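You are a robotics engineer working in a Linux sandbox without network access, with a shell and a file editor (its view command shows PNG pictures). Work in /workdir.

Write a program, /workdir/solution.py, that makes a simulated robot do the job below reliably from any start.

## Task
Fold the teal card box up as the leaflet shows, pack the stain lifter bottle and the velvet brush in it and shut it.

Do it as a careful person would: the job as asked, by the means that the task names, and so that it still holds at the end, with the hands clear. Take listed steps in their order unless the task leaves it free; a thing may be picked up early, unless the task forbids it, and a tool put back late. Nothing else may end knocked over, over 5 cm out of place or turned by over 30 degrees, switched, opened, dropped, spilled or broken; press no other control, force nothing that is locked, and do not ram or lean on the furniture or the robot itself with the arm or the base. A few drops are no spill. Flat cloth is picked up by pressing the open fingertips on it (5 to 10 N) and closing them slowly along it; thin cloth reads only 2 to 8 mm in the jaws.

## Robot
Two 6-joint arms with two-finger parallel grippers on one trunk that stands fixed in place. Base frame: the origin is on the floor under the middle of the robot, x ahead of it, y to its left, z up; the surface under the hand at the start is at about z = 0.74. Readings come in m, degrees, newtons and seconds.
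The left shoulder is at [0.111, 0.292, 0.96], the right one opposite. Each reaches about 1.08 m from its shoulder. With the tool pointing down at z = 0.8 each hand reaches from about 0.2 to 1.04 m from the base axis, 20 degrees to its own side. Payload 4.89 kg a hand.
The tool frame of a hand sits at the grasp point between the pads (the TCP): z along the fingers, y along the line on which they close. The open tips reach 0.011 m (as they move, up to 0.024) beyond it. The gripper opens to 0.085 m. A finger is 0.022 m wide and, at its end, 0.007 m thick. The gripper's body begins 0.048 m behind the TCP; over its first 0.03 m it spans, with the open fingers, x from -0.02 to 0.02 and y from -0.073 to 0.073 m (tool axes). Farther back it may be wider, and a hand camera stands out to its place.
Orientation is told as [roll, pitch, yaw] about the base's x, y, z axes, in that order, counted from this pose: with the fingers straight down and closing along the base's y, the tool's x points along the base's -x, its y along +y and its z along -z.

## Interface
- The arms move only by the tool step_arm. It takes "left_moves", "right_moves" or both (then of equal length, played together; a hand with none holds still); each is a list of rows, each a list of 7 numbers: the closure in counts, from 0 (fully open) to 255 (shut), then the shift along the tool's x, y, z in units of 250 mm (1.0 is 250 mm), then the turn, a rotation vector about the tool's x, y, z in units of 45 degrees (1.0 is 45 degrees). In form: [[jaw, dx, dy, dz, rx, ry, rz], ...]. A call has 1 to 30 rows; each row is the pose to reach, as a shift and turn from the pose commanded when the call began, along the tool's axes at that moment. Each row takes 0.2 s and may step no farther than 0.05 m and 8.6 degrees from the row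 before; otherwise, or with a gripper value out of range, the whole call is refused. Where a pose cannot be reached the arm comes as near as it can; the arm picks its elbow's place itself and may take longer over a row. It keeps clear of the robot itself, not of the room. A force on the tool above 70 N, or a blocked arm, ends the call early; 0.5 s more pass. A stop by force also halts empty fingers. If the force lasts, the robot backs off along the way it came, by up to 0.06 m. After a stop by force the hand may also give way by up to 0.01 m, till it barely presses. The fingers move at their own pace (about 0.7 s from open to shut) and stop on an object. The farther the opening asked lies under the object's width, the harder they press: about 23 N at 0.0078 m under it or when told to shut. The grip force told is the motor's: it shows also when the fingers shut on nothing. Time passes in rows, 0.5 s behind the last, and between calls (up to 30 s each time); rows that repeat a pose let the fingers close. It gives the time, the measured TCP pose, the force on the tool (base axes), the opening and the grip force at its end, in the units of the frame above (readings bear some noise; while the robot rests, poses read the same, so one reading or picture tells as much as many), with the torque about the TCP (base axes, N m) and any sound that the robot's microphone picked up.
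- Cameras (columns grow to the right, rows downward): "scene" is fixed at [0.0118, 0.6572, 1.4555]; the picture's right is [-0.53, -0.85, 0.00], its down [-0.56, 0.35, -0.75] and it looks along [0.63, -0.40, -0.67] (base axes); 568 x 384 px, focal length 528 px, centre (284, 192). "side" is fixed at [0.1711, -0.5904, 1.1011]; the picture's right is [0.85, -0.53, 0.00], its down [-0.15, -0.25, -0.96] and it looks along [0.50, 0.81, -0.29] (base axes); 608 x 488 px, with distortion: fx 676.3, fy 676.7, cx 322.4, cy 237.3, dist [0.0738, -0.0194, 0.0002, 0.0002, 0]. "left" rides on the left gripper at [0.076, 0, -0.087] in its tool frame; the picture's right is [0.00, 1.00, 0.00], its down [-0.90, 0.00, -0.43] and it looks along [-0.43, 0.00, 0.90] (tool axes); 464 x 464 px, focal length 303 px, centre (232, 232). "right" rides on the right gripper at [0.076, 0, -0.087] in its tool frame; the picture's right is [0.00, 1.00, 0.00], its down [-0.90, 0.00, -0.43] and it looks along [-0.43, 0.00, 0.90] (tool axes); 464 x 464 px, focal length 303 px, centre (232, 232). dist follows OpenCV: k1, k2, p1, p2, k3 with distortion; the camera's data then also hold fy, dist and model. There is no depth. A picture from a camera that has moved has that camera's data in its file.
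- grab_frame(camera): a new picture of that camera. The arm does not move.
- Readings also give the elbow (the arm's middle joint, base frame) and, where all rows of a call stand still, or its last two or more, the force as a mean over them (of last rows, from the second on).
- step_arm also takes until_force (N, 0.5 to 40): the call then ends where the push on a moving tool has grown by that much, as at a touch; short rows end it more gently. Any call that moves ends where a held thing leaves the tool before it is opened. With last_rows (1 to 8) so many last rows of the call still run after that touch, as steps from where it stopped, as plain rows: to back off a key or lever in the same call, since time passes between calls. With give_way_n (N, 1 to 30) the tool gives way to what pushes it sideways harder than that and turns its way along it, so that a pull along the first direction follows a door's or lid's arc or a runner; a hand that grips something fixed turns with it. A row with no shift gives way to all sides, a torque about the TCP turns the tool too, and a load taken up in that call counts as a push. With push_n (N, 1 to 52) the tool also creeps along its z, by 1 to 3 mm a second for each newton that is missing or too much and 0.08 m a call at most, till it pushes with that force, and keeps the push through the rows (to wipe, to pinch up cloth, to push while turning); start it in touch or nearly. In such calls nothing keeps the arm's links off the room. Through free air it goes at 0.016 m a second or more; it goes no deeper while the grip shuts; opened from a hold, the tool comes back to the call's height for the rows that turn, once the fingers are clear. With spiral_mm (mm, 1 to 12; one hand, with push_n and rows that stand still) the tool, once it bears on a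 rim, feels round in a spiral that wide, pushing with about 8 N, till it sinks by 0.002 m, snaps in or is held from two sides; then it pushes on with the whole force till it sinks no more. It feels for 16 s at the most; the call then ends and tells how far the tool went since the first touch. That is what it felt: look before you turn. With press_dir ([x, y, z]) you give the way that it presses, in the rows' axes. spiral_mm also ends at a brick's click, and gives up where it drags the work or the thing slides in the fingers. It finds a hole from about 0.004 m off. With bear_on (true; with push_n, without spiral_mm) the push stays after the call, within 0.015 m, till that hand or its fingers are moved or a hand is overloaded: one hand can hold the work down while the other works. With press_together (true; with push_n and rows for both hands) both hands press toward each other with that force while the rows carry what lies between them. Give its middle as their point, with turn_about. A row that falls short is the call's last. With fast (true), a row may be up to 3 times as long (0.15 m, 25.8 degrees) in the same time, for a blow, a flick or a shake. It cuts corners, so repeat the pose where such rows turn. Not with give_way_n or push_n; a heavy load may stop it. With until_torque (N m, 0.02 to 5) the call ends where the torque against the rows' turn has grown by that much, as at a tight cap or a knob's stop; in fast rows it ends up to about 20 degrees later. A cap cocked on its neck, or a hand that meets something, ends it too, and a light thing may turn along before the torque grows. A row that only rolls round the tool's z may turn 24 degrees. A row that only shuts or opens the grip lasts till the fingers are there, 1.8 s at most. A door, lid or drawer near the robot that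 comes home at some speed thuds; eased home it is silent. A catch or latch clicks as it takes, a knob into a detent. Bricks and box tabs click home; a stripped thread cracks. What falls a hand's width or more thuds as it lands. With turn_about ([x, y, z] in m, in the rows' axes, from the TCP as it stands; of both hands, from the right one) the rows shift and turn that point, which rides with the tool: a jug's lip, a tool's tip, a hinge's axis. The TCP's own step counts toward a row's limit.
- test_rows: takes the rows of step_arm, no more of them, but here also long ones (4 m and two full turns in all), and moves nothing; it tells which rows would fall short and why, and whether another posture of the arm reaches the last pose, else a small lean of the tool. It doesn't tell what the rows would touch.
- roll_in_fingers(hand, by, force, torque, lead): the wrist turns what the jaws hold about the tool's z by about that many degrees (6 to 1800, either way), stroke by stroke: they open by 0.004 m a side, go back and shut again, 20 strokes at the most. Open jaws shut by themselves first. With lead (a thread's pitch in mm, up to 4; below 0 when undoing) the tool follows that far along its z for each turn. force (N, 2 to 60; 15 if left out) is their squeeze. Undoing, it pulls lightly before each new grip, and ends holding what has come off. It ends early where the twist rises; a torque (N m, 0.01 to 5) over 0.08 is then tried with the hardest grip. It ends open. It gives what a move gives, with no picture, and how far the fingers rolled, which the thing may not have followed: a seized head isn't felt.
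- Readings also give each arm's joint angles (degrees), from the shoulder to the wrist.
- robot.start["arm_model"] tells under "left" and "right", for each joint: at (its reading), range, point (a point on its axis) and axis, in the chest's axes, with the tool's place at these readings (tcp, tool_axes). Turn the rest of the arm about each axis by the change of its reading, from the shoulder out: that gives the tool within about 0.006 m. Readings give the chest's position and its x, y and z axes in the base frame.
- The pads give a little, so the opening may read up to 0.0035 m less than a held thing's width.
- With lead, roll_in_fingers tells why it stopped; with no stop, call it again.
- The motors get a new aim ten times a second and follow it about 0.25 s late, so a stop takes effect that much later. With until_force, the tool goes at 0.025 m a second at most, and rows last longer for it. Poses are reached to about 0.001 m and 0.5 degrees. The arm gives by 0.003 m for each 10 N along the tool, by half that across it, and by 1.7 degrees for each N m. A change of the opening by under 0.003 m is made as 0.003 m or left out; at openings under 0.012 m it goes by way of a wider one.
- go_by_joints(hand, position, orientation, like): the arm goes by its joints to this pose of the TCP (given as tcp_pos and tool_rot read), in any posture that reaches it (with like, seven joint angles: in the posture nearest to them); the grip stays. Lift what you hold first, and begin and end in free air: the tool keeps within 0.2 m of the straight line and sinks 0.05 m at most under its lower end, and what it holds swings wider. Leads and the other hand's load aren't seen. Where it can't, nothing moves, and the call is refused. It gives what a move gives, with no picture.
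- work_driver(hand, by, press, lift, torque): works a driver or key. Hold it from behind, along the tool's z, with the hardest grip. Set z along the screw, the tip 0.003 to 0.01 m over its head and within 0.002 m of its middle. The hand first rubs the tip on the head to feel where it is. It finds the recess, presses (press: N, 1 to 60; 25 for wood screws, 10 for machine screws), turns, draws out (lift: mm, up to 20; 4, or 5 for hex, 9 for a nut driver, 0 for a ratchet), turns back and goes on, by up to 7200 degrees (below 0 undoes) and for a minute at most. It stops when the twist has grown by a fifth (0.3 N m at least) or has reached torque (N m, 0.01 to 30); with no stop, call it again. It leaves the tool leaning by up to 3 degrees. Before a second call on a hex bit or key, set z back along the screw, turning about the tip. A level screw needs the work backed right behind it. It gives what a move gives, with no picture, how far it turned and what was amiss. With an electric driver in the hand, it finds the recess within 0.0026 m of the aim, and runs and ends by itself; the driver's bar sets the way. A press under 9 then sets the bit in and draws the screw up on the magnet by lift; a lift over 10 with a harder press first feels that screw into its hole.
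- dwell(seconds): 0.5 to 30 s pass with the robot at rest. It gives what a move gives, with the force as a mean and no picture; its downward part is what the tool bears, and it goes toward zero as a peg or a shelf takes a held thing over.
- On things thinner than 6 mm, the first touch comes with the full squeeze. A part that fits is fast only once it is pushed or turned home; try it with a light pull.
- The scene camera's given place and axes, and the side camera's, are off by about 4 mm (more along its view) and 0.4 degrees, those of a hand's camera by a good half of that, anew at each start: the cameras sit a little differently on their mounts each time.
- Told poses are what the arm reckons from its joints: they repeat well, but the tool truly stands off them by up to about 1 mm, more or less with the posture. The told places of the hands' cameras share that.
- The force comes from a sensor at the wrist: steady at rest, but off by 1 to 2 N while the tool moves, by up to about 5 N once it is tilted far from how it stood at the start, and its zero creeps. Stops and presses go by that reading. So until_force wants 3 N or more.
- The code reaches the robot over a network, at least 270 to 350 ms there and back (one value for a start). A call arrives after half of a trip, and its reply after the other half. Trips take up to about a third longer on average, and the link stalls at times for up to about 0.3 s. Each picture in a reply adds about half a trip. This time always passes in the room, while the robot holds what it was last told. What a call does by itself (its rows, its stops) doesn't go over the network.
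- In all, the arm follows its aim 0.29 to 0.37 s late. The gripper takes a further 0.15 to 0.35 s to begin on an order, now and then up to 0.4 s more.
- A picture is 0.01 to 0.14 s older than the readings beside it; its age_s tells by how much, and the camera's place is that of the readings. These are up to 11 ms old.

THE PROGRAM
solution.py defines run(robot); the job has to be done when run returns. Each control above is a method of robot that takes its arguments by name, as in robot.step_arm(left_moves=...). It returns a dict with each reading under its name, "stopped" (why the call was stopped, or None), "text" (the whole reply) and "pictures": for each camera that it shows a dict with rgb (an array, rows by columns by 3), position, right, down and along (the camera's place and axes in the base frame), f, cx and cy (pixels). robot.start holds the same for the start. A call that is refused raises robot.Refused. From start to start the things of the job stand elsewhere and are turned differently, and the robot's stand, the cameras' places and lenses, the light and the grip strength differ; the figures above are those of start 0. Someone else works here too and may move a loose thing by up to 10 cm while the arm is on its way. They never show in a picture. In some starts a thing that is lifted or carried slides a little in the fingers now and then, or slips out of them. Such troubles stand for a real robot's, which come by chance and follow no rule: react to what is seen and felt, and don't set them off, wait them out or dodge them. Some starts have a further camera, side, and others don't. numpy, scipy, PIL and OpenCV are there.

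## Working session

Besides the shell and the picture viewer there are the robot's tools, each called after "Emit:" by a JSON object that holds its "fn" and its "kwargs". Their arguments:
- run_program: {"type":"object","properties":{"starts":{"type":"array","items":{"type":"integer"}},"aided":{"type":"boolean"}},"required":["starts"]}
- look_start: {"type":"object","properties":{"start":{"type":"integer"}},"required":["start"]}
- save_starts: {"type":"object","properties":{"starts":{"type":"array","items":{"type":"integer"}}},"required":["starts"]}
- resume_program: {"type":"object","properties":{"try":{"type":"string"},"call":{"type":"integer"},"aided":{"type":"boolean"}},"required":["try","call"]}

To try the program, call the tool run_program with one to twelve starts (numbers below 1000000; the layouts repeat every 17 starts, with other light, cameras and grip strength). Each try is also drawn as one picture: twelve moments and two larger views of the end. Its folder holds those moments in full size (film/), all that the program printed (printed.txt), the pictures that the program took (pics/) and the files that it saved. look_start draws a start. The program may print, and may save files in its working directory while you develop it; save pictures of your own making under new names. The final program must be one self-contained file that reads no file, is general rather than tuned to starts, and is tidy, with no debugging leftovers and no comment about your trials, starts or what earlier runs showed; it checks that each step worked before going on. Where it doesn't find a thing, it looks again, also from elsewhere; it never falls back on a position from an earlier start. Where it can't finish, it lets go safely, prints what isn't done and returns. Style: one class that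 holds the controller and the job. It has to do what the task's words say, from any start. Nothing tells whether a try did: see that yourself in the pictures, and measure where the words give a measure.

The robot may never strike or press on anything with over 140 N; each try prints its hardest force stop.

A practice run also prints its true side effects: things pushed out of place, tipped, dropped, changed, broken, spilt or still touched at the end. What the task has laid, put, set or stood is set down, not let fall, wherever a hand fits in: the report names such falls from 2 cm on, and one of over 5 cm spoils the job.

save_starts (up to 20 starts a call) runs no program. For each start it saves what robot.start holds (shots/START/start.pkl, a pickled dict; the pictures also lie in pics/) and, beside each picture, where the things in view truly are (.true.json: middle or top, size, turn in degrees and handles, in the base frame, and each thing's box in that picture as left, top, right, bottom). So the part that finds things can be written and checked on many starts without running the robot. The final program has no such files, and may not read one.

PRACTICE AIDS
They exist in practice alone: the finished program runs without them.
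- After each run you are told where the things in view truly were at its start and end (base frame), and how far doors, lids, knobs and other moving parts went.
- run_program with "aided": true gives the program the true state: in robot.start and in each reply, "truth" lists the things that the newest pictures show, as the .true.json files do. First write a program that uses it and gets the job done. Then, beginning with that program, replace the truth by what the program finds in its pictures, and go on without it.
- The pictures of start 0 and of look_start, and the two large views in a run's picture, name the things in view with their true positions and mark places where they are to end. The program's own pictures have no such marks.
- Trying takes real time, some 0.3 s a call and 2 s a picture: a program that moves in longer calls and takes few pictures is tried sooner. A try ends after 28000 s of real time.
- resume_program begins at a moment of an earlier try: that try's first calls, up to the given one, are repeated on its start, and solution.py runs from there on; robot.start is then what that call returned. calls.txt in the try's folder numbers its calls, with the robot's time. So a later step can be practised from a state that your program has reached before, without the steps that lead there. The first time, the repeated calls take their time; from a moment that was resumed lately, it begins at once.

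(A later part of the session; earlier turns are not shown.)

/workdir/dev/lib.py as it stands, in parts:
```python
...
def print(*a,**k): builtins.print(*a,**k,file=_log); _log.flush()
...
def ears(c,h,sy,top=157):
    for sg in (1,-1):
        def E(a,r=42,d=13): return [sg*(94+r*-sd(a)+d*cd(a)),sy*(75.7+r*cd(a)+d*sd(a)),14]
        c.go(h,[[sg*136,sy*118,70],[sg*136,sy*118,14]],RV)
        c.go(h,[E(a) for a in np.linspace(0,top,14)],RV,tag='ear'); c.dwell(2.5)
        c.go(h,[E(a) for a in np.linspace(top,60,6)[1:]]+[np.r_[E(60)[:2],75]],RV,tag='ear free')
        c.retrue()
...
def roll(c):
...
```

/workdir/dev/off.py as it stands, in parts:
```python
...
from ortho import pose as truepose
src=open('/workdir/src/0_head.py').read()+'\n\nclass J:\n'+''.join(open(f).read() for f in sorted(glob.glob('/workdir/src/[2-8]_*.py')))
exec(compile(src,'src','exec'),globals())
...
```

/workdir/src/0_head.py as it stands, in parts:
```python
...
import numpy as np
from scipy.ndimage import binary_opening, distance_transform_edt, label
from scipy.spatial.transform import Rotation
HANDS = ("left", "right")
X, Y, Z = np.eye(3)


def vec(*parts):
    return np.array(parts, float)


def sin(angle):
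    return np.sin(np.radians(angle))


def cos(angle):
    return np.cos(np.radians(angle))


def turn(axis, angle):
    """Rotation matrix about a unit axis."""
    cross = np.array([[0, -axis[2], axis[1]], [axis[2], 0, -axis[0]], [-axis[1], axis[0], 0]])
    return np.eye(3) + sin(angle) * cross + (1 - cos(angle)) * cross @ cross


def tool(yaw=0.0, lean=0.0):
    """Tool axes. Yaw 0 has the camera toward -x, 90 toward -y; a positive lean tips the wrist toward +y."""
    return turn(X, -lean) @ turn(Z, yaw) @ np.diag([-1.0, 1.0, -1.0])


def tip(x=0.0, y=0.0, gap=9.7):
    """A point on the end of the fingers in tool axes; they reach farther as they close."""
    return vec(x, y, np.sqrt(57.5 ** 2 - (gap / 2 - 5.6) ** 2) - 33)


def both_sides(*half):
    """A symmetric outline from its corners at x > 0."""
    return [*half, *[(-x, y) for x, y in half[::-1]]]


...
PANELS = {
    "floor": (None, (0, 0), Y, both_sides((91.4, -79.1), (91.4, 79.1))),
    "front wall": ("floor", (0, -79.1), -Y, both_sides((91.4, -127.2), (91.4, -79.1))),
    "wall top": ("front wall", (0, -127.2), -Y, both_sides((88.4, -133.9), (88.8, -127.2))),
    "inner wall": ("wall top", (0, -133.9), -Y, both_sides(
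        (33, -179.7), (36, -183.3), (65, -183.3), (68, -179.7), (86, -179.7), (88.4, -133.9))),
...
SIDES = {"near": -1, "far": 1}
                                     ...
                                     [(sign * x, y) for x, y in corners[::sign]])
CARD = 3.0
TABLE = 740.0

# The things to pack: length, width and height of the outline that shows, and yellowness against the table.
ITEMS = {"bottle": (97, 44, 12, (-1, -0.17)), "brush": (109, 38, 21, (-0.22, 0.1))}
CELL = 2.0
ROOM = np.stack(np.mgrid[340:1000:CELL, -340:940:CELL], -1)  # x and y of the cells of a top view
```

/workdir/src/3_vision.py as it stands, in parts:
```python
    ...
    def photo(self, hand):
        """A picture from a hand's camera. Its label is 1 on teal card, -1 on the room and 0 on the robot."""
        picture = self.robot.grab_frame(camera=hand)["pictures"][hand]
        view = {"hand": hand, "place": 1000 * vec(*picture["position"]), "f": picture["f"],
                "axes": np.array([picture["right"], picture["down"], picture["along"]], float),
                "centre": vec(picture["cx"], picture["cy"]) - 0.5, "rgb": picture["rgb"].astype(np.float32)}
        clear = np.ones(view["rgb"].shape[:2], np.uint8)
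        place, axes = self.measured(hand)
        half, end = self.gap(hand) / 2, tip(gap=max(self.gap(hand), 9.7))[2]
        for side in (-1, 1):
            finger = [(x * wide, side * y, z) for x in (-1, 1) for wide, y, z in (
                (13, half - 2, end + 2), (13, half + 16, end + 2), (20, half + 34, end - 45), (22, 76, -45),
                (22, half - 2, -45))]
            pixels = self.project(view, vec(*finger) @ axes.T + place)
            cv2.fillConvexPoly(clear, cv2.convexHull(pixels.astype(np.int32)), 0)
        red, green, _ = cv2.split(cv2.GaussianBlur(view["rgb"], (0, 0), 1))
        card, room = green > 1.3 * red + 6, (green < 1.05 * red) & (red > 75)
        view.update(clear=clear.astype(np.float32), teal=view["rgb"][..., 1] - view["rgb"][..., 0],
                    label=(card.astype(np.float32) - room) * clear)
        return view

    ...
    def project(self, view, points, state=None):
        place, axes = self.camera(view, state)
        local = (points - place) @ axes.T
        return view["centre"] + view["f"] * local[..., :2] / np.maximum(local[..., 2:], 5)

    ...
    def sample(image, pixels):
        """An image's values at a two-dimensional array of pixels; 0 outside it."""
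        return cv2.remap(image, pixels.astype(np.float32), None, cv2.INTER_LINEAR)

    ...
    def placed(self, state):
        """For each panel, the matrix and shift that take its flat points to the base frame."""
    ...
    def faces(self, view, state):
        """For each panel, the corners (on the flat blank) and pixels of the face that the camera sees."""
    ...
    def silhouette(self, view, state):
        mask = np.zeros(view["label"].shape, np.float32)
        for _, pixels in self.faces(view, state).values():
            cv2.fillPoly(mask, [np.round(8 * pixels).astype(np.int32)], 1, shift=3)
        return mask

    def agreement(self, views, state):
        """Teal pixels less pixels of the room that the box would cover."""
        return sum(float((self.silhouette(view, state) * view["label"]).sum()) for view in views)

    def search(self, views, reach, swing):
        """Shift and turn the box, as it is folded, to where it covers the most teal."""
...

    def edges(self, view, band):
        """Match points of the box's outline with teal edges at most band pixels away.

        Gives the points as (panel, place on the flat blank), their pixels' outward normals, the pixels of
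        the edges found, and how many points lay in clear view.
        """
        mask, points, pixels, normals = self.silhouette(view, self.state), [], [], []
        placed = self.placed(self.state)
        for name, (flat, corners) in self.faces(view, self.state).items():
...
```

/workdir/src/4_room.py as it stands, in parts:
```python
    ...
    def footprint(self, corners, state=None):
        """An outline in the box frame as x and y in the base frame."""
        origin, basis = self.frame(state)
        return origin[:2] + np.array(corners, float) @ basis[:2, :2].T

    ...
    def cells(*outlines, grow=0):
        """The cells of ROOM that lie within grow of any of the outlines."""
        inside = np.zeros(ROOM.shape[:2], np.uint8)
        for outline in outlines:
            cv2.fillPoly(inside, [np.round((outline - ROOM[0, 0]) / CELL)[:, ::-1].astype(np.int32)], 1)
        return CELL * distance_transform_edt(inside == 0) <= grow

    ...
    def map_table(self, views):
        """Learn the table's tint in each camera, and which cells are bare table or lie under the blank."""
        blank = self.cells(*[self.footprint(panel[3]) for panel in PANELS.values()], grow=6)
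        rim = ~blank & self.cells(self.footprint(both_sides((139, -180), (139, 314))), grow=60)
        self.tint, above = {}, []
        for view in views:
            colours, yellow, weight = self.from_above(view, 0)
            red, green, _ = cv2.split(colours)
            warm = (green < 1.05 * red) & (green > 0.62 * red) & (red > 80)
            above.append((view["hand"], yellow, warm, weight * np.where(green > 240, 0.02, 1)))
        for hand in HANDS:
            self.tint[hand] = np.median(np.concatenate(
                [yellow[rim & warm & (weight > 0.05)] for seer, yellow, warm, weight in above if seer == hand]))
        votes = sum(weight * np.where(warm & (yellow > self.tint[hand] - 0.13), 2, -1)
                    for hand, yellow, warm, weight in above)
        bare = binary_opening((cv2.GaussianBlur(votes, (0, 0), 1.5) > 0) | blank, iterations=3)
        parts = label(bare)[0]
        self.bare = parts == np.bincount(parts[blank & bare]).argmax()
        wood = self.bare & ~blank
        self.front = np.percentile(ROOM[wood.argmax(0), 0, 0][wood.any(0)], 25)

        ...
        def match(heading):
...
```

```bash
cd /workdir && for r in 020 021 022 023; do echo "== $r"; head -2 runs/${r}_start4/calls.txt | cut -c1-100; grep -v "^  *sync" runs/${r}_start4/log.txt | sed -E 's/ (lbe|rbe)=[-0-9.]+//g; s/\| .*//; s/ g 0.0 / /' | cut -c1-170 | head -24; done
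```

```text
== 020
1 3.0 s step_arm
2 4.5 s step_arm
box [0.6178 0.2661 0.74  ] -176.42853470052646
nudged     t  91.9 at [110.4 -50.3  80. ] F [-0.6  0.7 -0.7] fw=0.8 lfe=91.3 ls=83.5 rfe=90.6 rs=82.7 wt=3.2 
nudged     t  96.3 at [-109.3  -50.1   80.6] F [-0.   0.7 -0.7] fw=0.8 lfe=91.3 ls=83.5 rfe=90.6 rs=86.9 wt=3.2 
up         t 103.1 at [  0.6 -76.6  71.9] F [-1.7 -1.9  3.5] fw=66.3 iw=58.8 lfe=91.3 ls=83.5 rfe=90.6 rs=86.9 wt=16.0 
over       t 104.8 at [  1.  -64.9  68.1] F [-1.9 -0.8  4.3] fw=74.9 iw=64.6 lfe=91.3 ls=83.5 rfe=90.6 rs=86.9 wt=16.0 
level      t 106.5 at [  0.8 -60.5  58.6] F [-0.2 -0.8  4.3] fw=76.4 iw=82.4 lfe=91.3 ls=83.5 rfe=90.6 rs=86.9 wt=16.0 
z47        t 108.0 at [  1.  -61.2  54. ] F [-3.7 -2.9 16. ] fw=75.0 iw=93.4 lfe=91.0 ls=83.5 rfe=90.6 rs=86.9 wt=16.4 
z41        t 109.6 at [  1.2 -61.5  52.5] F [-6.1 -2.6 25.4] fw=74.3 iw=100.5 lfe=87.9 ls=87.3 rfe=89.7 rs=87.8 wt=18.1 
z36        t 111.1 at [  1.3 -61.5  52.1] F [-9.4 -2.6 37.5] fw=74.2 iw=101.0 lfe=88.0 ls=87.6 rfe=89.4 rs=88.1 wt=18.4 
z32        t 112.6 at [  1.4 -61.5  51.6] F [-11.9  -2.2  47.4] fw=74.2 iw=101.1 lfe=88.1 ls=88.3 rfe=89.2 rs=88.7 wt=19.8 
held       t 115.4 at [  1.6 -61.   51.2] F [-10.8  -1.7  46.2] fw=74.3 iw=101.1 lfe=88.5 ls=89.5 rfe=88.6 rs=89.6 wt=22.3 
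held       t 119.2 at [  1.8 -61.1  51.2] F [-10.   -1.3  46. ] fw=74.3 iw=101.0 lfe=88.6 ls=89.6 rfe=88.6 rs=89.6 wt=22.5 
eased      t 121.8 at [  0.4 -84.5  95.1] F [-0.3  0.7 -0.6] fw=40.9 iw=59.2 lfe=88.4 ls=83.5 rfe=88.5 rs=86.9 wt=10.0 
wide       t 125.2 at [  0.5 -94.8  89.8] F [-0.5  0.6 -0.4] g 0.0413 fw=40.9 iw=59.2 lfe=88.4 ls=83.5 rfe=88.5 rs=86.9 wt=10.0 
level      t 127.7 at [  0.2 -53.   54.5] F [-1.3 -1.6  2.4] g 0.042 fw=40.9 iw=83.2 lfe=88.4 ls=83.5 rfe=88.5 rs=86.9 wt=13.7 
down       t 129.9 at [  0.6 -54.1  41.1] F [-6.3 -9.  22.4] g 0.0458 fw=36.7 iw=106.9 lfe=87.6 ls=90.7 rfe=87.2 rs=90.8 wt=19.8 
g32        t 132.2 at [  0.9 -78.5  40.8] F [ -8.9 -19.2  35. ] g 0.0388 fw=36.4 iw=107.0 lfe=88.6 ls=90.8 rfe=88.6 rs=90.9 wt=19.9 
g22        t 133.9 at [  1.  -82.7  41.1] F [-10.7 -24.   44.4] g 0.0301 fw=36.3 iw=106.1 lfe=91.0 ls=90.9 rfe=90.9 rs=90.9 wt=20.9 
g12        t 140.4 at [  1.6 -86.3  41. ] F [-11.5 -27.7  48.8] g 0.0199 fw=35.7 iw=106.2 lfe=94.8 ls=92.0 rfe=94.7 rs=92.0 wt=22.7 
g0         t 146.9 at [  2.3 -86.   40. ] F [ -8.4 -28.5  46.8] g 0.0199 fw=34.3 iw=106.2 lfe=94.8 ls=92.0 rfe=94.8 rs=92.0 wt=23.2 
pinch      t 148.7 at [  0.3 -75.4  21.1] F [-1.1  1.5  1.4] fw=32.1 iw=144.5 lfe=91.5 ls=83.4 rfe=91.6 rs=86.5 wt=19.1 
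open       t 151.7 at [  0.8 -75.6  21.4] F [0.7 0.7 2.9] g 0.0399 fw=13.4 iw=140.0 lfe=91.3 ls=83.4 rfe=90.7 rs=86.4 wt=16.0 
out        t 153.0 at [  0.8 -75.4  80.5] F [-0.3 -0.3 -0.1] g 0.0399 fw=29.4 iw=80.6 lfe=91.3 ls=83.4 rfe=90.7 rs=86.4 wt=11.0 
== 021
1 3.0 s step_arm
2 4.5 s step_arm
box [0.6178 0.2661 0.74  ] -176.42853470052646
nudged     t  91.9 at [110.4 -50.3  80. ] F [-0.6  0.7 -0.7] fw=0.8 lfe=91.3 ls=83.5 rfe=90.6 rs=82.7 wt=3.2 
nudged     t  96.3 at [-109.3  -50.1   80.6] F [-0.   0.7 -0.7] fw=0.8 lfe=91.3 ls=83.5 rfe=90.6 rs=86.9 wt=3.2 
up         t 104.1 at [  0.3 -63.3  78.6] F [ 0.2 -1.3  2.3] fw=84.5 iw=37.4 lfe=91.3 ls=83.5 rfe=90.6 rs=86.9 wt=11.6 
fw free    t 109.0 at [  -0.2 -148.7   51.9] F [-0.6  0.7 -0.4] fw=45.1 iw=21.9 lfe=91.3 ls=83.5 rfe=90.6 rs=86.9 wt=3.4 
up         t 112.5 at [  0.5 -72.8  66.4] F [-0.6 -4.   0.3] fw=90.6 iw=25.4 lfe=91.2 ls=83.5 rfe=90.9 rs=86.9 wt=7.4 
over       t 114.0 at [  0.5 -67.   63.5] F [-1.4 -7.   4. ] fw=91.6 iw=36.6 lfe=102.7 ls=83.2 rfe=117.5 rs=86.3 wt=15.4 
over       t 115.5 at [  0.7 -62.8  59.9] F [-2.5 -6.1  6.6] fw=91.8 iw=40.1 lfe=104.5 ls=83.1 rfe=122.2 rs=86.0 wt=29.5 
level      t 117.1 at [  1.2 -60.3  55.8] F [-0.6 -3.5  6.9] fw=91.8 iw=40.1 lfe=104.5 ls=83.0 rfe=122.2 rs=85.8 wt=44.3 
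z46        t 118.6 at [  1.  -59.6  54.1] F [-4.  -2.2 18.2] fw=91.7 iw=36.5 lfe=102.8 ls=83.1 rfe=118.3 rs=85.8 wt=52.8 
z40        t 120.1 at [  1.1 -59.4  53.7] F [-7.5 -2.9 30.9] fw=91.7 iw=33.3 lfe=103.2 ls=83.5 rfe=117.8 rs=85.7 wt=56.1 
z34        t 121.6 at [  1.2 -59.1  52.1] F [-10.4   0.7  41.2] fw=91.0 iw=20.8 lfe=104.2 ls=86.0 rfe=105.1 rs=86.1 wt=69.9 
held       t 124.4 at [  1.4 -59.6  49.9] F [-8.9  1.  37.4] fw=90.1 iw=14.7 lfe=100.1 ls=91.5 rfe=99.9 rs=91.4 wt=90.8 
held       t 128.2 at [  1.5 -59.5  49.8] F [-7.1  0.1 36.6] fw=90.1 iw=14.7 lfe=99.9 ls=91.6 rfe=99.7 rs=91.6 wt=91.4 
eased      t 130.8 at [  0.6 -85.2  95.4] F [-0.3  0.6 -0.5] fw=52.5 iw=20.6 lfe=91.3 ls=83.5 rfe=90.7 rs=86.9 wt=52.7 
wide       t 134.1 at [ -0.1 -94.6  90. ] F [-0.2  0.3  0.1] g 0.0413 fw=52.5 iw=20.6 lfe=91.3 ls=83.5 rfe=90.7 rs=86.9 wt=52.7 
level      t 136.7 at [  0.8 -52.1  55.1] F [-0.6 -1.1  2.4] g 0.0416 fw=80.1 iw=26.7 lfe=96.1 ls=84.3 rfe=90.7 rs=86.9 wt=69.7 
down       t 138.4 at [  0.4 -50.6  32.8] F [-0.8  0.9  4. ] g 0.0416 fw=90.0 iw=36.1 lfe=92.6 ls=89.3 rfe=92.6 rs=89.3 wt=90.7 
g32        t 140.5 at [  0.7 -70.2  27.6] F [-0.7  1.2  4.2] g 0.0325 fw=88.1 iw=41.4 lfe=89.7 ls=90.0 rfe=89.7 rs=90.0 wt=96.5 
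  stop: stopped in row 4 (left hand): the held thing left the tool; the commanded pose is now the measured one
g22        t 144.4 at [  0.2 -72.9  22.7] F [1.7 2.1 1.5] g 0.0231 fw=88.5 iw=55.8 lfe=89.5 ls=90.0 rfe=89.5 rs=90.0 wt=96.8 
g12        t 146.5 at [  0.1 -74.8  22.3] F [1.  2.  5.6] g 0.0192 fw=88.7 iw=63.5 lfe=89.5 ls=89.9 rfe=89.5 rs=89.9 wt=95.8 
g0         t 148.2 at [  0.1 -74.8  22.4] F [1.4 2.4 6.6] g 0.0192 fw=88.7 iw=64.0 lfe=89.5 ls=89.9 rfe=89.5 rs=89.9 wt=95.5 
pinch      t 150.0 at [  0.1 -74.8  22.7] F [0.5 2.3 8.9] g 0.0192 fw=88.7 iw=64.5 lfe=89.5 ls=89.9 rfe=89.5 rs=89.9 wt=95.1 
== 022
1 3.0 s step_arm
2 4.5 s step_arm
box [0.618  0.2668 0.74  ] -176.445729567081
slid       t 118.8 at [  0.3 -55.3  54. ] F [-0.5 -3.5  6.8] fw=91.6 iw=37.8 lfe=101.9 ls=82.9 rfe=116.1 rs=85.7 wt=51.8 
z44        t 120.1 at [  0.2 -55.2  51.4] F [-5.5 -6.1 25.6] fw=91.6 iw=48.9 lfe=101.3 ls=83.5 rfe=115.8 rs=85.6 wt=48.1 
z33        t 121.4 at [  0.2 -54.9  50.5] F [-11.5  -6.3  49.9] fw=91.5 iw=47.4 lfe=101.4 ls=84.2 rfe=116.3 rs=86.7 wt=51.1 
  stop: stopped in row 2 (left hand): the force on the tool passed its limit at 70 N (the readings are from after the stop); the commanded pose is now the mea
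z22        t 122.7 at [  2.5 -51.2  42.8] F [-1.   1.1  4.1] fw=89.6 iw=69.6 lfe=92.8 ls=84.2 rfe=94.1 rs=87.9 wt=48.2 
z11        t 124.0 at [ -0.  -53.3   9.7] F [-0.5  2.7  1.2] fw=88.3 iw=95.4 lfe=89.4 ls=86.7 rfe=89.4 rs=86.9 wt=57.2 
y-60       t 125.3 at [ -0.2 -60.    8.5] F [-0.8  4.  -0.9] fw=88.1 iw=96.2 lfe=89.4 ls=86.7 rfe=89.4 rs=86.9 wt=54.8 
y-66       t 126.6 at [ -0.3 -66.1  10.1] F [-0.5  3.4 -0.3] fw=87.7 iw=94.9 lfe=89.3 ls=86.7 rfe=89.3 rs=86.8 wt=51.5 
y-72       t 127.9 at [ -0.1 -72.5  10. ] F [-0.6  3.9 -0.4] fw=87.5 iw=95.1 lfe=89.3 ls=86.8 rfe=89.3 rs=86.8 wt=50.4 
y-77       t 129.3 at [ -0.3 -76.8  10. ] F [-0.6  4.2 -0.6] fw=87.3 iw=94.7 lfe=89.3 ls=86.8 rfe=89.3 rs=86.9 wt=49.1 
y-82       t 130.6 at [ -0.5 -82.    8.2] F [-0.5  4.6 -1.1] fw=87.7 iw=99.0 lfe=89.3 ls=86.9 rfe=89.3 rs=86.9 wt=47.8 
held       t 132.4 at [ -0.5 -82.1   8.2] F [-0.4  4.5 -1.1] fw=87.7 iw=99.0 lfe=89.3 ls=86.9 rfe=89.3 rs=87.0 wt=47.8 
back       t 134.9 at [  0.  -56.2  10.2] F [-0.5 -0.4 -0.5] fw=52.5 iw=56.9 lfe=88.6 ls=83.5 rfe=88.7 rs=86.9 wt=28.0 
out        t 136.2 at [ -0.9 -51.6  79.2] F [-0.3  0.3 -0.5] fw=52.5 iw=56.9 lfe=88.6 ls=83.5 rfe=88.7 rs=86.9 wt=28.0 
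== 023
1 3.0 s step_arm
2 4.5 s step_arm
box [0.6185 0.267  0.74  ] -176.7398955600754
level      t 133.8 at [ -0.1 -33.4  56.3] F [-0.6 -0.1  1.6] fw=72.1 iw=29.8 lfe=94.3 ls=84.8 rfe=90.7 rs=86.9 wt=72.8 
z44        t 135.1 at [  0.2 -54.3  46.9] F [-2.2 -0.2  7.1] fw=72.7 iw=36.6 lfe=94.4 ls=90.6 rfe=90.9 rs=90.1 wt=78.0 
z33        t 136.4 at [  0.1 -53.3  41.6] F [-6.  -0.  20.1] fw=77.0 iw=62.4 lfe=95.8 ls=92.0 rfe=92.9 rs=91.0 wt=60.4 
z22        t 137.7 at [  1.4 -50.9  31.3] F [ 0.   6.6 11.7] fw=86.7 iw=96.3 lfe=95.8 ls=92.0 rfe=90.7 rs=87.8 wt=38.6 
z12        t 139.0 at [ -0.  -53.5  12.7] F [-0.8  0.9  2.2] fw=87.7 iw=78.8 lfe=89.4 ls=88.7 rfe=89.4 rs=88.8 wt=75.7 
y-60       t 140.3 at [  0.2 -59.7  10.6] F [-0.7  3.1  0.7] fw=88.4 iw=85.7 lfe=89.5 ls=88.8 rfe=89.5 rs=88.8 wt=77.7 
y-66       t 141.6 at [ -0.1 -63.5  10.8] F [1.2 9.3 0. ] fw=88.7 iw=87.9 lfe=89.5 ls=88.8 rfe=89.5 rs=88.8 wt=79.5 
y-72       t 142.9 at [ -0.4 -67.1  11.5] F [ 0.3 14.4  0. ] fw=88.9 iw=94.6 lfe=89.5 ls=88.7 rfe=89.5 rs=88.8 wt=75.4 
y-77       t 144.2 at [ -0.5 -71.5  12.1] F [-1.7 16.   2.7] fw=89.5 iw=104.5 lfe=89.6 ls=88.7 rfe=89.6 rs=88.8 wt=70.3 
y-82       t 145.5 at [ -0.2 -75.9  11.2] F [-0.2 18.1  1.9] fw=89.8 iw=105.9 lfe=89.6 ls=88.6 rfe=89.6 rs=88.7 wt=74.4 
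held       t 147.3 at [ -0.1 -76.2  11.1] F [-0.5 17.3  1.9] fw=89.7 iw=105.0 lfe=89.6 ls=88.6 rfe=89.6 rs=88.7 wt=75.3 
back       t 149.0 at [  0.1 -55.2  11. ] F [-0.5 -0.6  0.2] fw=89.6 iw=103.0 lfe=89.6 ls=88.6 rfe=89.6 rs=88.7 wt=75.9 
out        t 151.2 at [ -0.4 -50.1  80.2] F [-0.7 -0.  -0.5] fw=89.6 iw=102.8 lfe=89.6 ls=88.6 rfe=89.6 rs=88.7 wt=76.1 
```

```bash
cd /workdir && cat > src/1_class.py <<'E'


class BoxPacker:
    """Controller and job. self.state holds the box's place, its crease angles and the cameras' errors."""

    def __init__(self, robot):
        self.robot, self.reply = robot, robot.start
        self.shoulder = {hand: 1000 * (vec(*robot.start["chest position"]) + robot.start["arm_model"][hand]["point"][0])
                         for hand in HANDS}
        self.aim = {hand: self.measured(hand) for hand in HANDS}
        self.opening = dict.fromkeys(HANDS, OPEN)
        self.state = {"x": 0.0, "y": 0.0, "z": TABLE, "yaw": 0.0, **dict.fromkeys(PANELS, 0.0)}
        self.mirror, self.fore, self.aft = 1, "right", "left"
        self.tint, self.bare, self.edge = {}, None, None
        self.items, self.held, self.heard = {}, None, ""

    def steps_of_job(self):
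        return [
            ("find the blank, the bottle and the brush", self.survey),
            ("lay the blank where the hands have room", self.make_room),
            ("fold up the sides", self.fold_sides),
            ("turn in the front ears", self.fold_front_ears),
            ("raise the front wall", self.raise_front_wall),
            ("roll the inner wall over till it clicks", self.roll_inner_wall),
            ("turn in the back ears", self.fold_back_ears),
            ("fold the lid's wings and flap", self.fold_lid),
            ("raise the back wall", self.raise_back_wall),
            ("pack the bottle", lambda: self.pack("bottle")),
            ("pack the brush", lambda: self.pack("brush")),
            ("shut the lid", self.shut),
        ]

    def run(self):
        """Every step checks its own result and may be begun again; each gets three tries."""
        steps = self.steps_of_job()
        for number, (words, step) in enumerate(steps):
            for _ in range(3):
                try:
                    step()
                    break
                except (RuntimeError, self.robot.Refused) as trouble:
                    print(f"Trying to {words}: {trouble}")
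                    self.let_go()
            else:
                print("Not done: " + "; ".join(words for words, _ in steps[number:]))
                return
        print("The box is folded, packed and shut.")

    def let_go(self):
        """Set down what is carried, release the card and draw both hands up."""
        for hand in HANDS:
            try:
                self.aim[hand] = self.measured(hand)
                if self.held == hand:
                    place, axes = self.aim[hand]
                    self.play({hand: [(vec(*place[:2], self.state["z"] + 22), axes)]}, until_force=5)
                    self.held = None
                if self.opening[hand] == 0 and self.gap(hand) > 1.5:
                    self.grip(hand, self.gap(hand) + 12)
                self.withdraw(hand)
            except (RuntimeError, self.robot.Refused) as trouble:
                print(f"Letting go with the {hand} hand: {trouble}")
E
cat > src/2_motion.py <<'E'

    # ------------------------------------------------------------------ arms

    def measured(self, hand):
        roll_pitch_yaw = Rotation.from_euler("xyz", self.reply[hand + "_tool_rot"], degrees=True)
        return 1000 * vec(*self.reply[hand + "_tcp_pos"]), roll_pitch_yaw.as_matrix() @ tool()

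    def force(self, hand):
        return vec(*self.reply[hand + "_force"])

    def gap(self, hand):
        return 1000 * self.reply[hand + "_finger_gap"]

    def stretch(self, hand, tips, along):
        """How far the upper arm and forearm must span to put the fingertips there, pointing along."""
        side = np.sign(self.shoulder[hand][1])
        wrist = tips - 266 * along - self.shoulder[hand]
        bearing = np.arctan2(wrist[..., 1], wrist[..., 0]) + side * np.arcsin(133 / np.hypot(wrist[..., 0], wrist[..., 1]))
        across = np.stack([-np.sin(bearing), np.cos(bearing), 0 * bearing], -1)
        link = np.cross(along, across)
        return np.linalg.norm(wrist + 133 * side * across - 100 * link / np.linalg.norm(link, axis=-1, keepdims=True), axis=-1)

    @staticmethod
    def split(axes):
        """Tool axes as a lean (rotation vector) and a yaw; blending these keeps the wrist within its range."""
        hinge = np.cross(-Z, axes[:, 2])
        lean = hinge / np.sinc(np.arccos(np.clip(-axes[2, 2], -1, 1)) / np.pi)
        upright = Rotation.from_rotvec(-lean).as_matrix() @ axes
        return np.r_[np.degrees(lean), np.degrees(np.arctan2(-upright[1, 0], -upright[0, 0]))]

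    def rows(self, start, poses, pace):
        """Poses on straight lines from start through the given ones, at most pace mm and 8 degrees apart."""
        out = []
        for end in poses:
            a, b = self.split(start[1]), self.split(end[1])
            swing = np.linalg.norm(b[:3] - a[:3]) + abs(b[3] - a[3])
            count = int(max(1, np.ceil(np.linalg.norm(end[0] - start[0]) / pace), np.ceil(swing / 8)))
            for share in np.arange(1, count + 1) / count:
                mix = a + share * (b - a)
                axes = Rotation.from_rotvec(mix[:3], degrees=True).as_matrix() @ tool(mix[3])
                out.append((start[0] + share * (end[0] - start[0]), axes))
            start = end
        return out

    def play(self, tracks, pace=42, wait=0, free=False, **options):
        """Move one or both hands through poses in the base frame; returns whether until_force ended the move.

        wait adds seconds at the last pose. free says that the hands end in the air, where the measured
        pose tells what was commanded.
        """
        rows = {hand: self.rows(self.aim[hand], poses, pace) for hand, poses in tracks.items()}
        count = max(map(len, rows.values())) + int(round(wait / 0.2))
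        rows = {hand: poses + poses[-1:] * (count - len(poses)) for hand, poses in rows.items()}
        for first in range(0, count, 30):
            moves = {}
            for hand, poses in rows.items():
                place, axes = self.aim[hand]
                closure = float(np.clip(255 * (1 - self.opening[hand] / OPEN), 0, 255))
                moves[hand + "_moves"] = [
                    [closure, *(axes.T @ (p - place) / 250).tolist(),
                     *(Rotation.from_matrix(axes.T @ r).as_rotvec(degrees=True) / 45).tolist()]
                    for p, r in poses[first:first + 30]]
                self.aim[hand] = poses[first:first + 30][-1]
            self.reply = self.robot.step_arm(**moves, **options)
            self.heard += str(self.reply.get("heard") or "")
            short = re.search(r".*out of reach.*", self.reply["text"])
            if self.reply["stopped"] or short:
                self.aim = {hand: self.measured(hand) for hand in HANDS}
                if short or "until_force" not in options:
                    raise RuntimeError(short.group(0) if short else self.reply["stopped"])
                return True
        if free:
            self.aim.update({hand: self.measured(hand) for hand in rows})
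        return False

    def grip(self, hand, opening):
        self.opening[hand] = opening
        self.play({hand: [self.aim[hand]]}, wait=0.8)

    def withdraw(self, hand, height=110):
        """Draw a hand back along its fingers, then straight up, till its tips are at that height."""
        place, axes = self.aim[hand]
        short = self.state["z"] + height - (place + axes @ tip())[2]
        if short > 1:
            back = min(short, 25) * -axes[:, 2]
            self.play({hand: [(place + back, axes), (place + back + Z * (short - back[2]), axes)]}, free=True)

    def frame(self, state=None):
        """Origin and axes of the box frame; they are mirrored where that makes x point away from the robot."""
        state = state or self.state
        return vec(state["x"], state["y"], state["z"]), turn(Z, state["yaw"]) @ np.diag([self.mirror, 1, 1])

    def error(self, hand, kind, state=None):
        """How far a hand's "arm" stands off its told place, or its camera's "mount" or "tilt" off the told one."""
        return vec(*[(state or self.state).get((hand, kind, i), 0) for i in range(3)])

    def pose(self, hand, place, axes, point=tip()):
        """The TCP pose that puts a point of the tool on a place in the base frame."""
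        return place - axes @ point - self.error(hand, "arm"), axes

    def poses(self, hand, places, axes, point=tip(), state=None):
        """The same for places in the box frame; axes is one for all, or a list with one for each."""
        origin, basis = self.frame(state)
        flip = vec(1, self.mirror, 1)
        each = axes if isinstance(axes, list) else [axes] * len(places)
        return [self.pose(hand, origin + basis @ place, basis @ r * flip, point * flip) for place, r in zip(places, each)]

    def go(self, hand, places, axes, point=tip(), **options):
        return self.play({hand: self.poses(hand, places, axes, point)}, **options)

    def where(self, hand, point=tip()):
        """Where a point of the tool is, in the box frame."""
        origin, basis = self.frame()
        place, axes = self.measured(hand)
        return basis.T @ (place + axes @ (point * [1, self.mirror, 1]) + self.error(hand, "arm") - origin)

    def hover(self, hand, place, axes, point=tip(), opening=0):
        """Take a hand over the box's walls to a place in the air."""
        here = self.where(hand)
        height = max(here[2], place[2], 85)
        track = [(self.aim[hand][0] + Z * (height - here[2]), self.aim[hand][1])]
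        self.opening[hand] = opening
        self.play({hand: track + self.poses(hand, [(*place[:2], height), place], axes, point)}, free=True)
E
python3 - <<'E'
p='/workdir/src/0_head.py'; s=open(p).read()
s=s.replace('X, Y, Z = np.eye(3)\n','X, Y, Z = np.eye(3)\nOPEN = 85.3  # the widest gap of the fingers\nSPAN = 795  # the most that upper arm and forearm are asked to span\n')
s=s.replace('CARD = 3.0\nTABLE = 740.0\n','''CARD = 3.0
TABLE = 740.0

# What the blank and the fingertips sweep while folding, and where a fingertip needs the table under it.
ZONE = both_sides((25, -213), (95, -188), (150, -132), (170, -25), (170, 5), (150, 130), (158, 185), (158, 230),
                  (130, 255), (75, 318), (25, 347))
FOOTHOLDS = [(-152, -10), (-140, 205), (0, -194), (0, 327)]
''')
open(p,'w').write(s)

p='/workdir/src/3_vision.py'; s=open(p).read()
i=s.index('    def edges(self')
s=s[:i]+'''    def scan(self, views, name):
        """Set one crease to the angle that agrees best with the pictures, leaning to the expected one."""
        expected = self.state[name]
        self.state[name] = max(np.r_[expected, 0:131:5], key=lambda angle: (
            self.agreement(views, {**self.state, name: angle}) - 6 * abs(angle - expected)))

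    def edges(self, view, band):
        """Match points of the box's outline with teal edges at most band pixels away.

        Gives for each match its panel's number, its place on the flat blank, the outward normal in the
        picture and the edge's pixel; and the number of outline points that lay in clear view.
        """
        owners, points, normals = [], [], []
        for number, (flat, corners) in enumerate(self.faces(view, self.state).values()):
            sense = np.sign(cv2.contourArea(np.float32(corners), True))
            for a, b, along in zip(flat, np.roll(flat, -1, 0), np.roll(corners, -1, 0) - corners):
                count = int(min(np.linalg.norm(b - a) / 3, np.linalg.norm(along) / 5))
                owners += [number] * count
                points += list(np.linspace(a, b, count + 2)[1:-1])
                normals += [sense * vec(along[1], -along[0]) / (np.linalg.norm(along) + 1e-9)] * count
        owners, points, normals = np.array(owners), np.array(points), np.array(normals)
        pixels = self.project(view, self.on_box(owners, points, self.state))
        offsets = np.arange(-band - 3, band + 3.1, 0.5)
        lines = pixels[:, None] + offsets[:, None] * normals[:, None]
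        covered, kind = self.sample(self.silhouette(view, self.state), lines), self.sample(view["label"], lines)
        usable = ((covered[:, (offsets > 2) & (offsets < 6)].max(1) < 0.5) & (covered[:, offsets == -3][:, 0] > 0.5)
                  & (self.sample(view["clear"], lines)[:, abs(offsets) < 5].min(1) > 0.9))
        teal = self.sample(view["teal"], lines)
        drop = (teal[:, 5:-7] - teal[:, 7:-5]) * (kind[:, :-12] > 0.5) * (kind[:, 12:] < -0.5)
        inner = offsets[6:-6]
        peak = np.argmax(drop * (1 - 0.3 * abs(inner) / band), 1)
        height = drop[np.arange(len(drop)), peak]
        weight = np.maximum(drop - 0.5 * height[:, None], 0) * (abs(inner - inner[peak][:, None]) < 2.1)
        found = usable & (height > 8)
        targets = pixels[found] + ((weight @ inner)[found] / weight.sum(1)[found])[:, None] * normals[found]
        telling = (abs(kind[:, abs(offsets) == 4]) > 0.5).all(1)
        return owners[found], points[found], normals[found], targets, int((found | usable & telling).sum())

    def on_box(self, owners, points, state):
        """Points of the flat blank, each with its panel's number, in the base frame."""
        axes, shifts = map(np.array, zip(*map(self.placed(state).get, PANELS)))
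        return np.einsum("nij,nj->ni", axes[owners], points) + shifts[owners]

    def fit(self, views, spread, bands=(14, 9, 5, 3, 3)):
        """Fit the entries of the state named in spread (each with its likely error) to the teal edges.

        Returns for each view how many points of the outline lie on an edge, and how many are in clear view.
        """
        keys, scale = list(spread), vec(*spread.values())
        prior = values = vec(*[self.state.get(key, 0) for key in keys])

        def misses(matches, trial):
            state = {**self.state, **dict(zip(keys, trial))}
            return np.concatenate([((self.project(view, self.on_box(owners, points, state), state) - targets) * normals).sum(1)
                                   for view, (owners, points, normals, targets, _) in zip(views, matches)])

        for band in bands:
            matches = [self.edges(view, band) for view in views]
            miss, step = misses(matches, values), np.zeros(len(keys))
            slope = np.stack([(misses(matches, values + 0.01 * unit) - miss) / 0.01 for unit in np.eye(len(keys))], 1)
            for _ in range(6):
                weight = 0.3 / (1 + ((miss + slope @ step) / (band / 2.5)) ** 2) ** 2
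                step = -np.linalg.solve(slope.T @ (weight[:, None] * slope) + np.diag(scale ** -2.0),
                                        slope.T @ (weight * miss) + (values - prior) / scale ** 2)
            values = values + step
            self.state.update(zip(keys, values))
        close = np.split(abs(miss + slope @ step) < 2.5, np.cumsum([len(match[0]) for match in matches]))
        return np.array([(hits.sum(), match[4]) for hits, match in zip(close, matches)])

    def locate(self, *doubtful, hands=HANDS):
        """Bring the box's place and angles up to date from new pictures; doubtful creases may be at any angle."""
        views, before = [self.photo(hand) for hand in hands], dict(self.state)
        spread = {"x": 6, "y": 6, "yaw": 2}
        spread.update({name: 10 if name in doubtful else 4 for name in PANELS if name in doubtful or before[name] != 0})
        for reach, swing in ((0, 0), (20, 5), (130, 40)):
            self.state = dict(before)
            if reach:
                self.search(views, reach, swing)
            for name in doubtful:
                self.scan(views, name)
            hits, seen = self.fit(views, spread).sum(0)
            if hits > max(0.7 * seen, 30):
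                return views
        self.state = before
        raise RuntimeError("the box doesn't look as expected")
'''
s=s.replace('''teal=view["rgb"][..., 1] - view["rgb"][..., 0],
                    label''','''teal=green - red, label''').replace('(0, 0), 1))\n        card','(0, 0), 0.8))\n        card')
open(p,'w').write(s)
p='/workdir/src/4_room.py'; s=open(p).read()
s=s.replace('self.front = np.percentile(ROOM[wood.argmax(0), 0, 0][wood.any(0)], 25)','''self.edge = vec(np.median(ROOM[wood.argmax(0), 0, 0][wood.any(0)]), np.median(ROOM[0, wood.argmax(1), 1][wood.any(1)]))
        self.bare &= (ROOM > self.edge).all(-1)''')
s=s.replace("and which cells are bare table or lie under the blank.","its front and right edges, and the cells that are free.")
s=s.replace('/ 0.016','/ 0.025')
open(p,'w').write(s)
E
cat > src/5_prepare.py <<'E'

    def find(self, name, views, near=None):
        """Note where an item lies on the table, if the views show it (within 140 mm of near, if given)."""
        allowed = distance_transform_edt(distance_transform_edt(~self.bare) < 25) > 22
        if near is not None:
            allowed = allowed & (np.linalg.norm(ROOM - near, axis=-1) < 140)
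        middle, heading, score = self.spot(name, views, allowed)
        self.items.pop(name, None)
        if score > 0.7:
            self.items[name] = middle, heading
        return name in self.items

    def look_over(self, shift=(0, 0)):
        """Pictures from high over the table, with the fingers open and shut so that they hide different parts."""
        for hand in HANDS:
            self.withdraw(hand, 250)
        views = []
        for opening in (OPEN, 0):
            self.opening = dict.fromkeys(HANDS, opening)
            self.play({hand: [(vec(550 + shift[0], y + shift[1], TABLE + 320), tool())]
                       for hand, y in zip(HANDS, (580, 20))}, wait=0.6, free=True)
            views += [self.photo(hand) for hand in HANDS]
        return views

    def look_for(self, name):
        for shift in ((0, 0), (60, -110), (30, 110), (-70, 0)):
            if self.find(name, self.look_over(shift)):
                return
        raise RuntimeError(f"the {name} isn't to be seen")

    # ------------------------------------------------------------------ getting ready

    def survey(self):
        """Find the blank, calibrate both cameras on it, feel the table's height and map what lies about."""
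        for shift in ((0, 0), (0, -150), (0, 150)):
            views = self.look_over(shift)
            plane = np.dstack([ROOM, np.full(ROOM.shape[:2], TABLE)])
            parts = label(sum(self.sample(view["label"], self.project(view, plane)) for view in views) > 0.5)[0]
            largest = parts == np.argmax(np.r_[0, np.bincount(parts.ravel())[1:]])
            if parts.any() and largest.sum() * CELL ** 2 > 50000:
                break
        else:
            raise RuntimeError("the blank isn't to be seen")
        middle = ROOM[largest].mean(0)
        self.state = {"x": middle[0], "y": middle[1], "z": TABLE, "yaw": 0.0, **dict.fromkeys(PANELS, 0.0)}
        self.search(views, 110, 180)
        self.mirror = 1 if cos(self.state["yaw"]) > 0 else -1
        self.aft, self.fore = HANDS[::self.mirror]
        for yaw in (-90, 90):
            self.play({hand: [(vec(min(middle[0], 620), middle[1] + side * 175, TABLE + 200), tool(yaw))]
                       for hand, side in zip(HANDS, (1, -1))}, free=True)
            views += [self.photo(hand) for hand in HANDS]
        spread = {"x": 10, "y": 10, "yaw": 5}
        for hand in HANDS:
            spread.update({(hand, kind, i): size for kind, size in (("mount", 3), ("tilt", 0.25)) for i in range(3)})
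            spread.update({(hand, "arm", i): 1 for i in range(2)})
        rough = dict(self.state)
        if any(hits < 0.75 * seen - 10 for hits, seen in self.fit(views, {**spread, "z": 15})):
            raise RuntimeError("the pictures of the blank don't agree")
        heights = {hand: self.feel_table(hand) for hand in HANDS}
        self.state = {**rough, "z": np.mean(list(heights.values()))}
        self.state.update({(hand, "arm", 2): self.state["z"] - height for hand, height in heights.items()})
        self.fit(views, spread)
        self.map_table(views)
        for name in ITEMS:
            if not self.find(name, views):
                self.look_for(name)

    def pressing(self, hand):
        """Tool axes, lowest point and place along the blank of a hand that presses on it, leaning to its own end."""
        return (tool(0, 30), tip(0, 7), 200) if hand == self.aft else (tool(0, -25), tip(0, -7), -20)

    def feel_table(self, hand):
        """The table's height as this arm tells it."""
        axes, point, y = self.pressing(hand)
        self.hover(hand, (0, y, 18), axes, point)
        if not self.go(hand, [(0, y, -12)], axes, point, pace=2.5, until_force=4):
            raise RuntimeError("the table isn't where it was seen")
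        self.go(hand, [self.where(hand, point) - 2.5 * Z], axes, point, wait=0.4)
        height = self.state["z"] + self.where(hand, point)[2] - 2.3
        self.go(hand, [(0, y, 150)], axes, point, free=True)
        return height

    def outline(self, middle, heading, length=118, width=44):
        """Corners of a rectangle on the table."""
        return middle + np.array(both_sides((length / 2, -width / 2), (length / 2, width / 2))) @ turn(Z, heading)[:2, :2].T

    def clearance(self, taken):
        """A function that gives the distance of base points from the cells taken, below 0 among them."""
        field = CELL * (distance_transform_edt(~taken) - distance_transform_edt(taken))
        return lambda points: map_coordinates(field, np.moveaxis((points - ROOM[0, 0]) / CELL, -1, 0), order=1, mode="nearest")

    def standing(self):
        """The cells of things that must stay where they are."""
        loose = self.cells(*[self.outline(*place) for place in self.items.values()], grow=14)
        return binary_opening(~self.bare & ~loose & (ROOM > self.edge + 12).all(-1), iterations=6)

    def plan(self):
        """The place for the blank that needs the least shifting and leaves both arms reach and room."""
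        now = vec(self.state["x"], self.state["y"], (self.state["yaw"] + 90) % 180 - 90)
        options = np.vstack([now, np.mgrid[540:721:6, -240:241:10, -15:16:3].reshape(3, -1).T + (0, now[1], 0)])
        along = self.mirror * np.stack([-sin(options[:, 2]), cos(options[:, 2])], 1)
        out = np.stack([cos(options[:, 2]), sin(options[:, 2])], 1)

        def spots(points):
            points = np.array(points, float)
            return options[:, None, :2] + points[:, :1] * out[:, None] + points[:, 1:2] * along[:, None]

        def excess(hand, x, y, z, lean=0):
            tips = np.c_[spots([(x, y)])[:, 0], np.full(len(options), self.state["z"] + z)]
            return np.maximum(self.stretch(hand, tips, np.c_[-sin(lean) * along, np.full(len(options), -cos(lean))]) - SPAN, 0)

        rim = np.concatenate([np.linspace(a, b, 4) for a, b in zip(ZONE, np.roll(ZONE, 1, 0))])
        room = self.clearance(self.standing())(spots(rim)).min(1)
        footing = (spots(FOOTHOLDS) - self.edge).min((1, 2))
        cost = 0.03 * np.linalg.norm(options[:, :2] - now[:2], axis=1) + 0.1 * abs(options[:, 2] - now[2])
        cost += 0.2 * abs(options[:, 2]) + 3 * np.maximum(abs(options[:, 2]) - 15, 0)
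        cost += sum(0.3 * np.maximum(22 - margin, 0) + 4 * np.maximum(6 - margin, 0) for margin in (room, footing))
        cost += 3 * (excess(self.fore, 157, -10, 85) + excess(self.fore, 0, 165, 85, -25) + excess(self.aft, 0, 50, 85, 30)
                     + excess(self.aft, 0, 2, 200, 30) + excess(self.aft, -87, 160, 130, 10)
                     + np.minimum(excess(self.fore, 145, 200, 85), excess(self.aft, 136, 118, 85)))
        for place in self.items.values():
            margin = self.clearance(self.cells(self.outline(*place)))(spots(rim)).min(1)
            offset = place[0] - options[:, :2]
            within = (abs((offset * out).sum(1)) < 140) & (abs((offset * along).sum(1) - 65) < 250)
            cost += np.where(within | (margin < 8), 22, 0.2 * np.maximum(20 - margin, 0))
        x, y, yaw = options[cost.argmin()]
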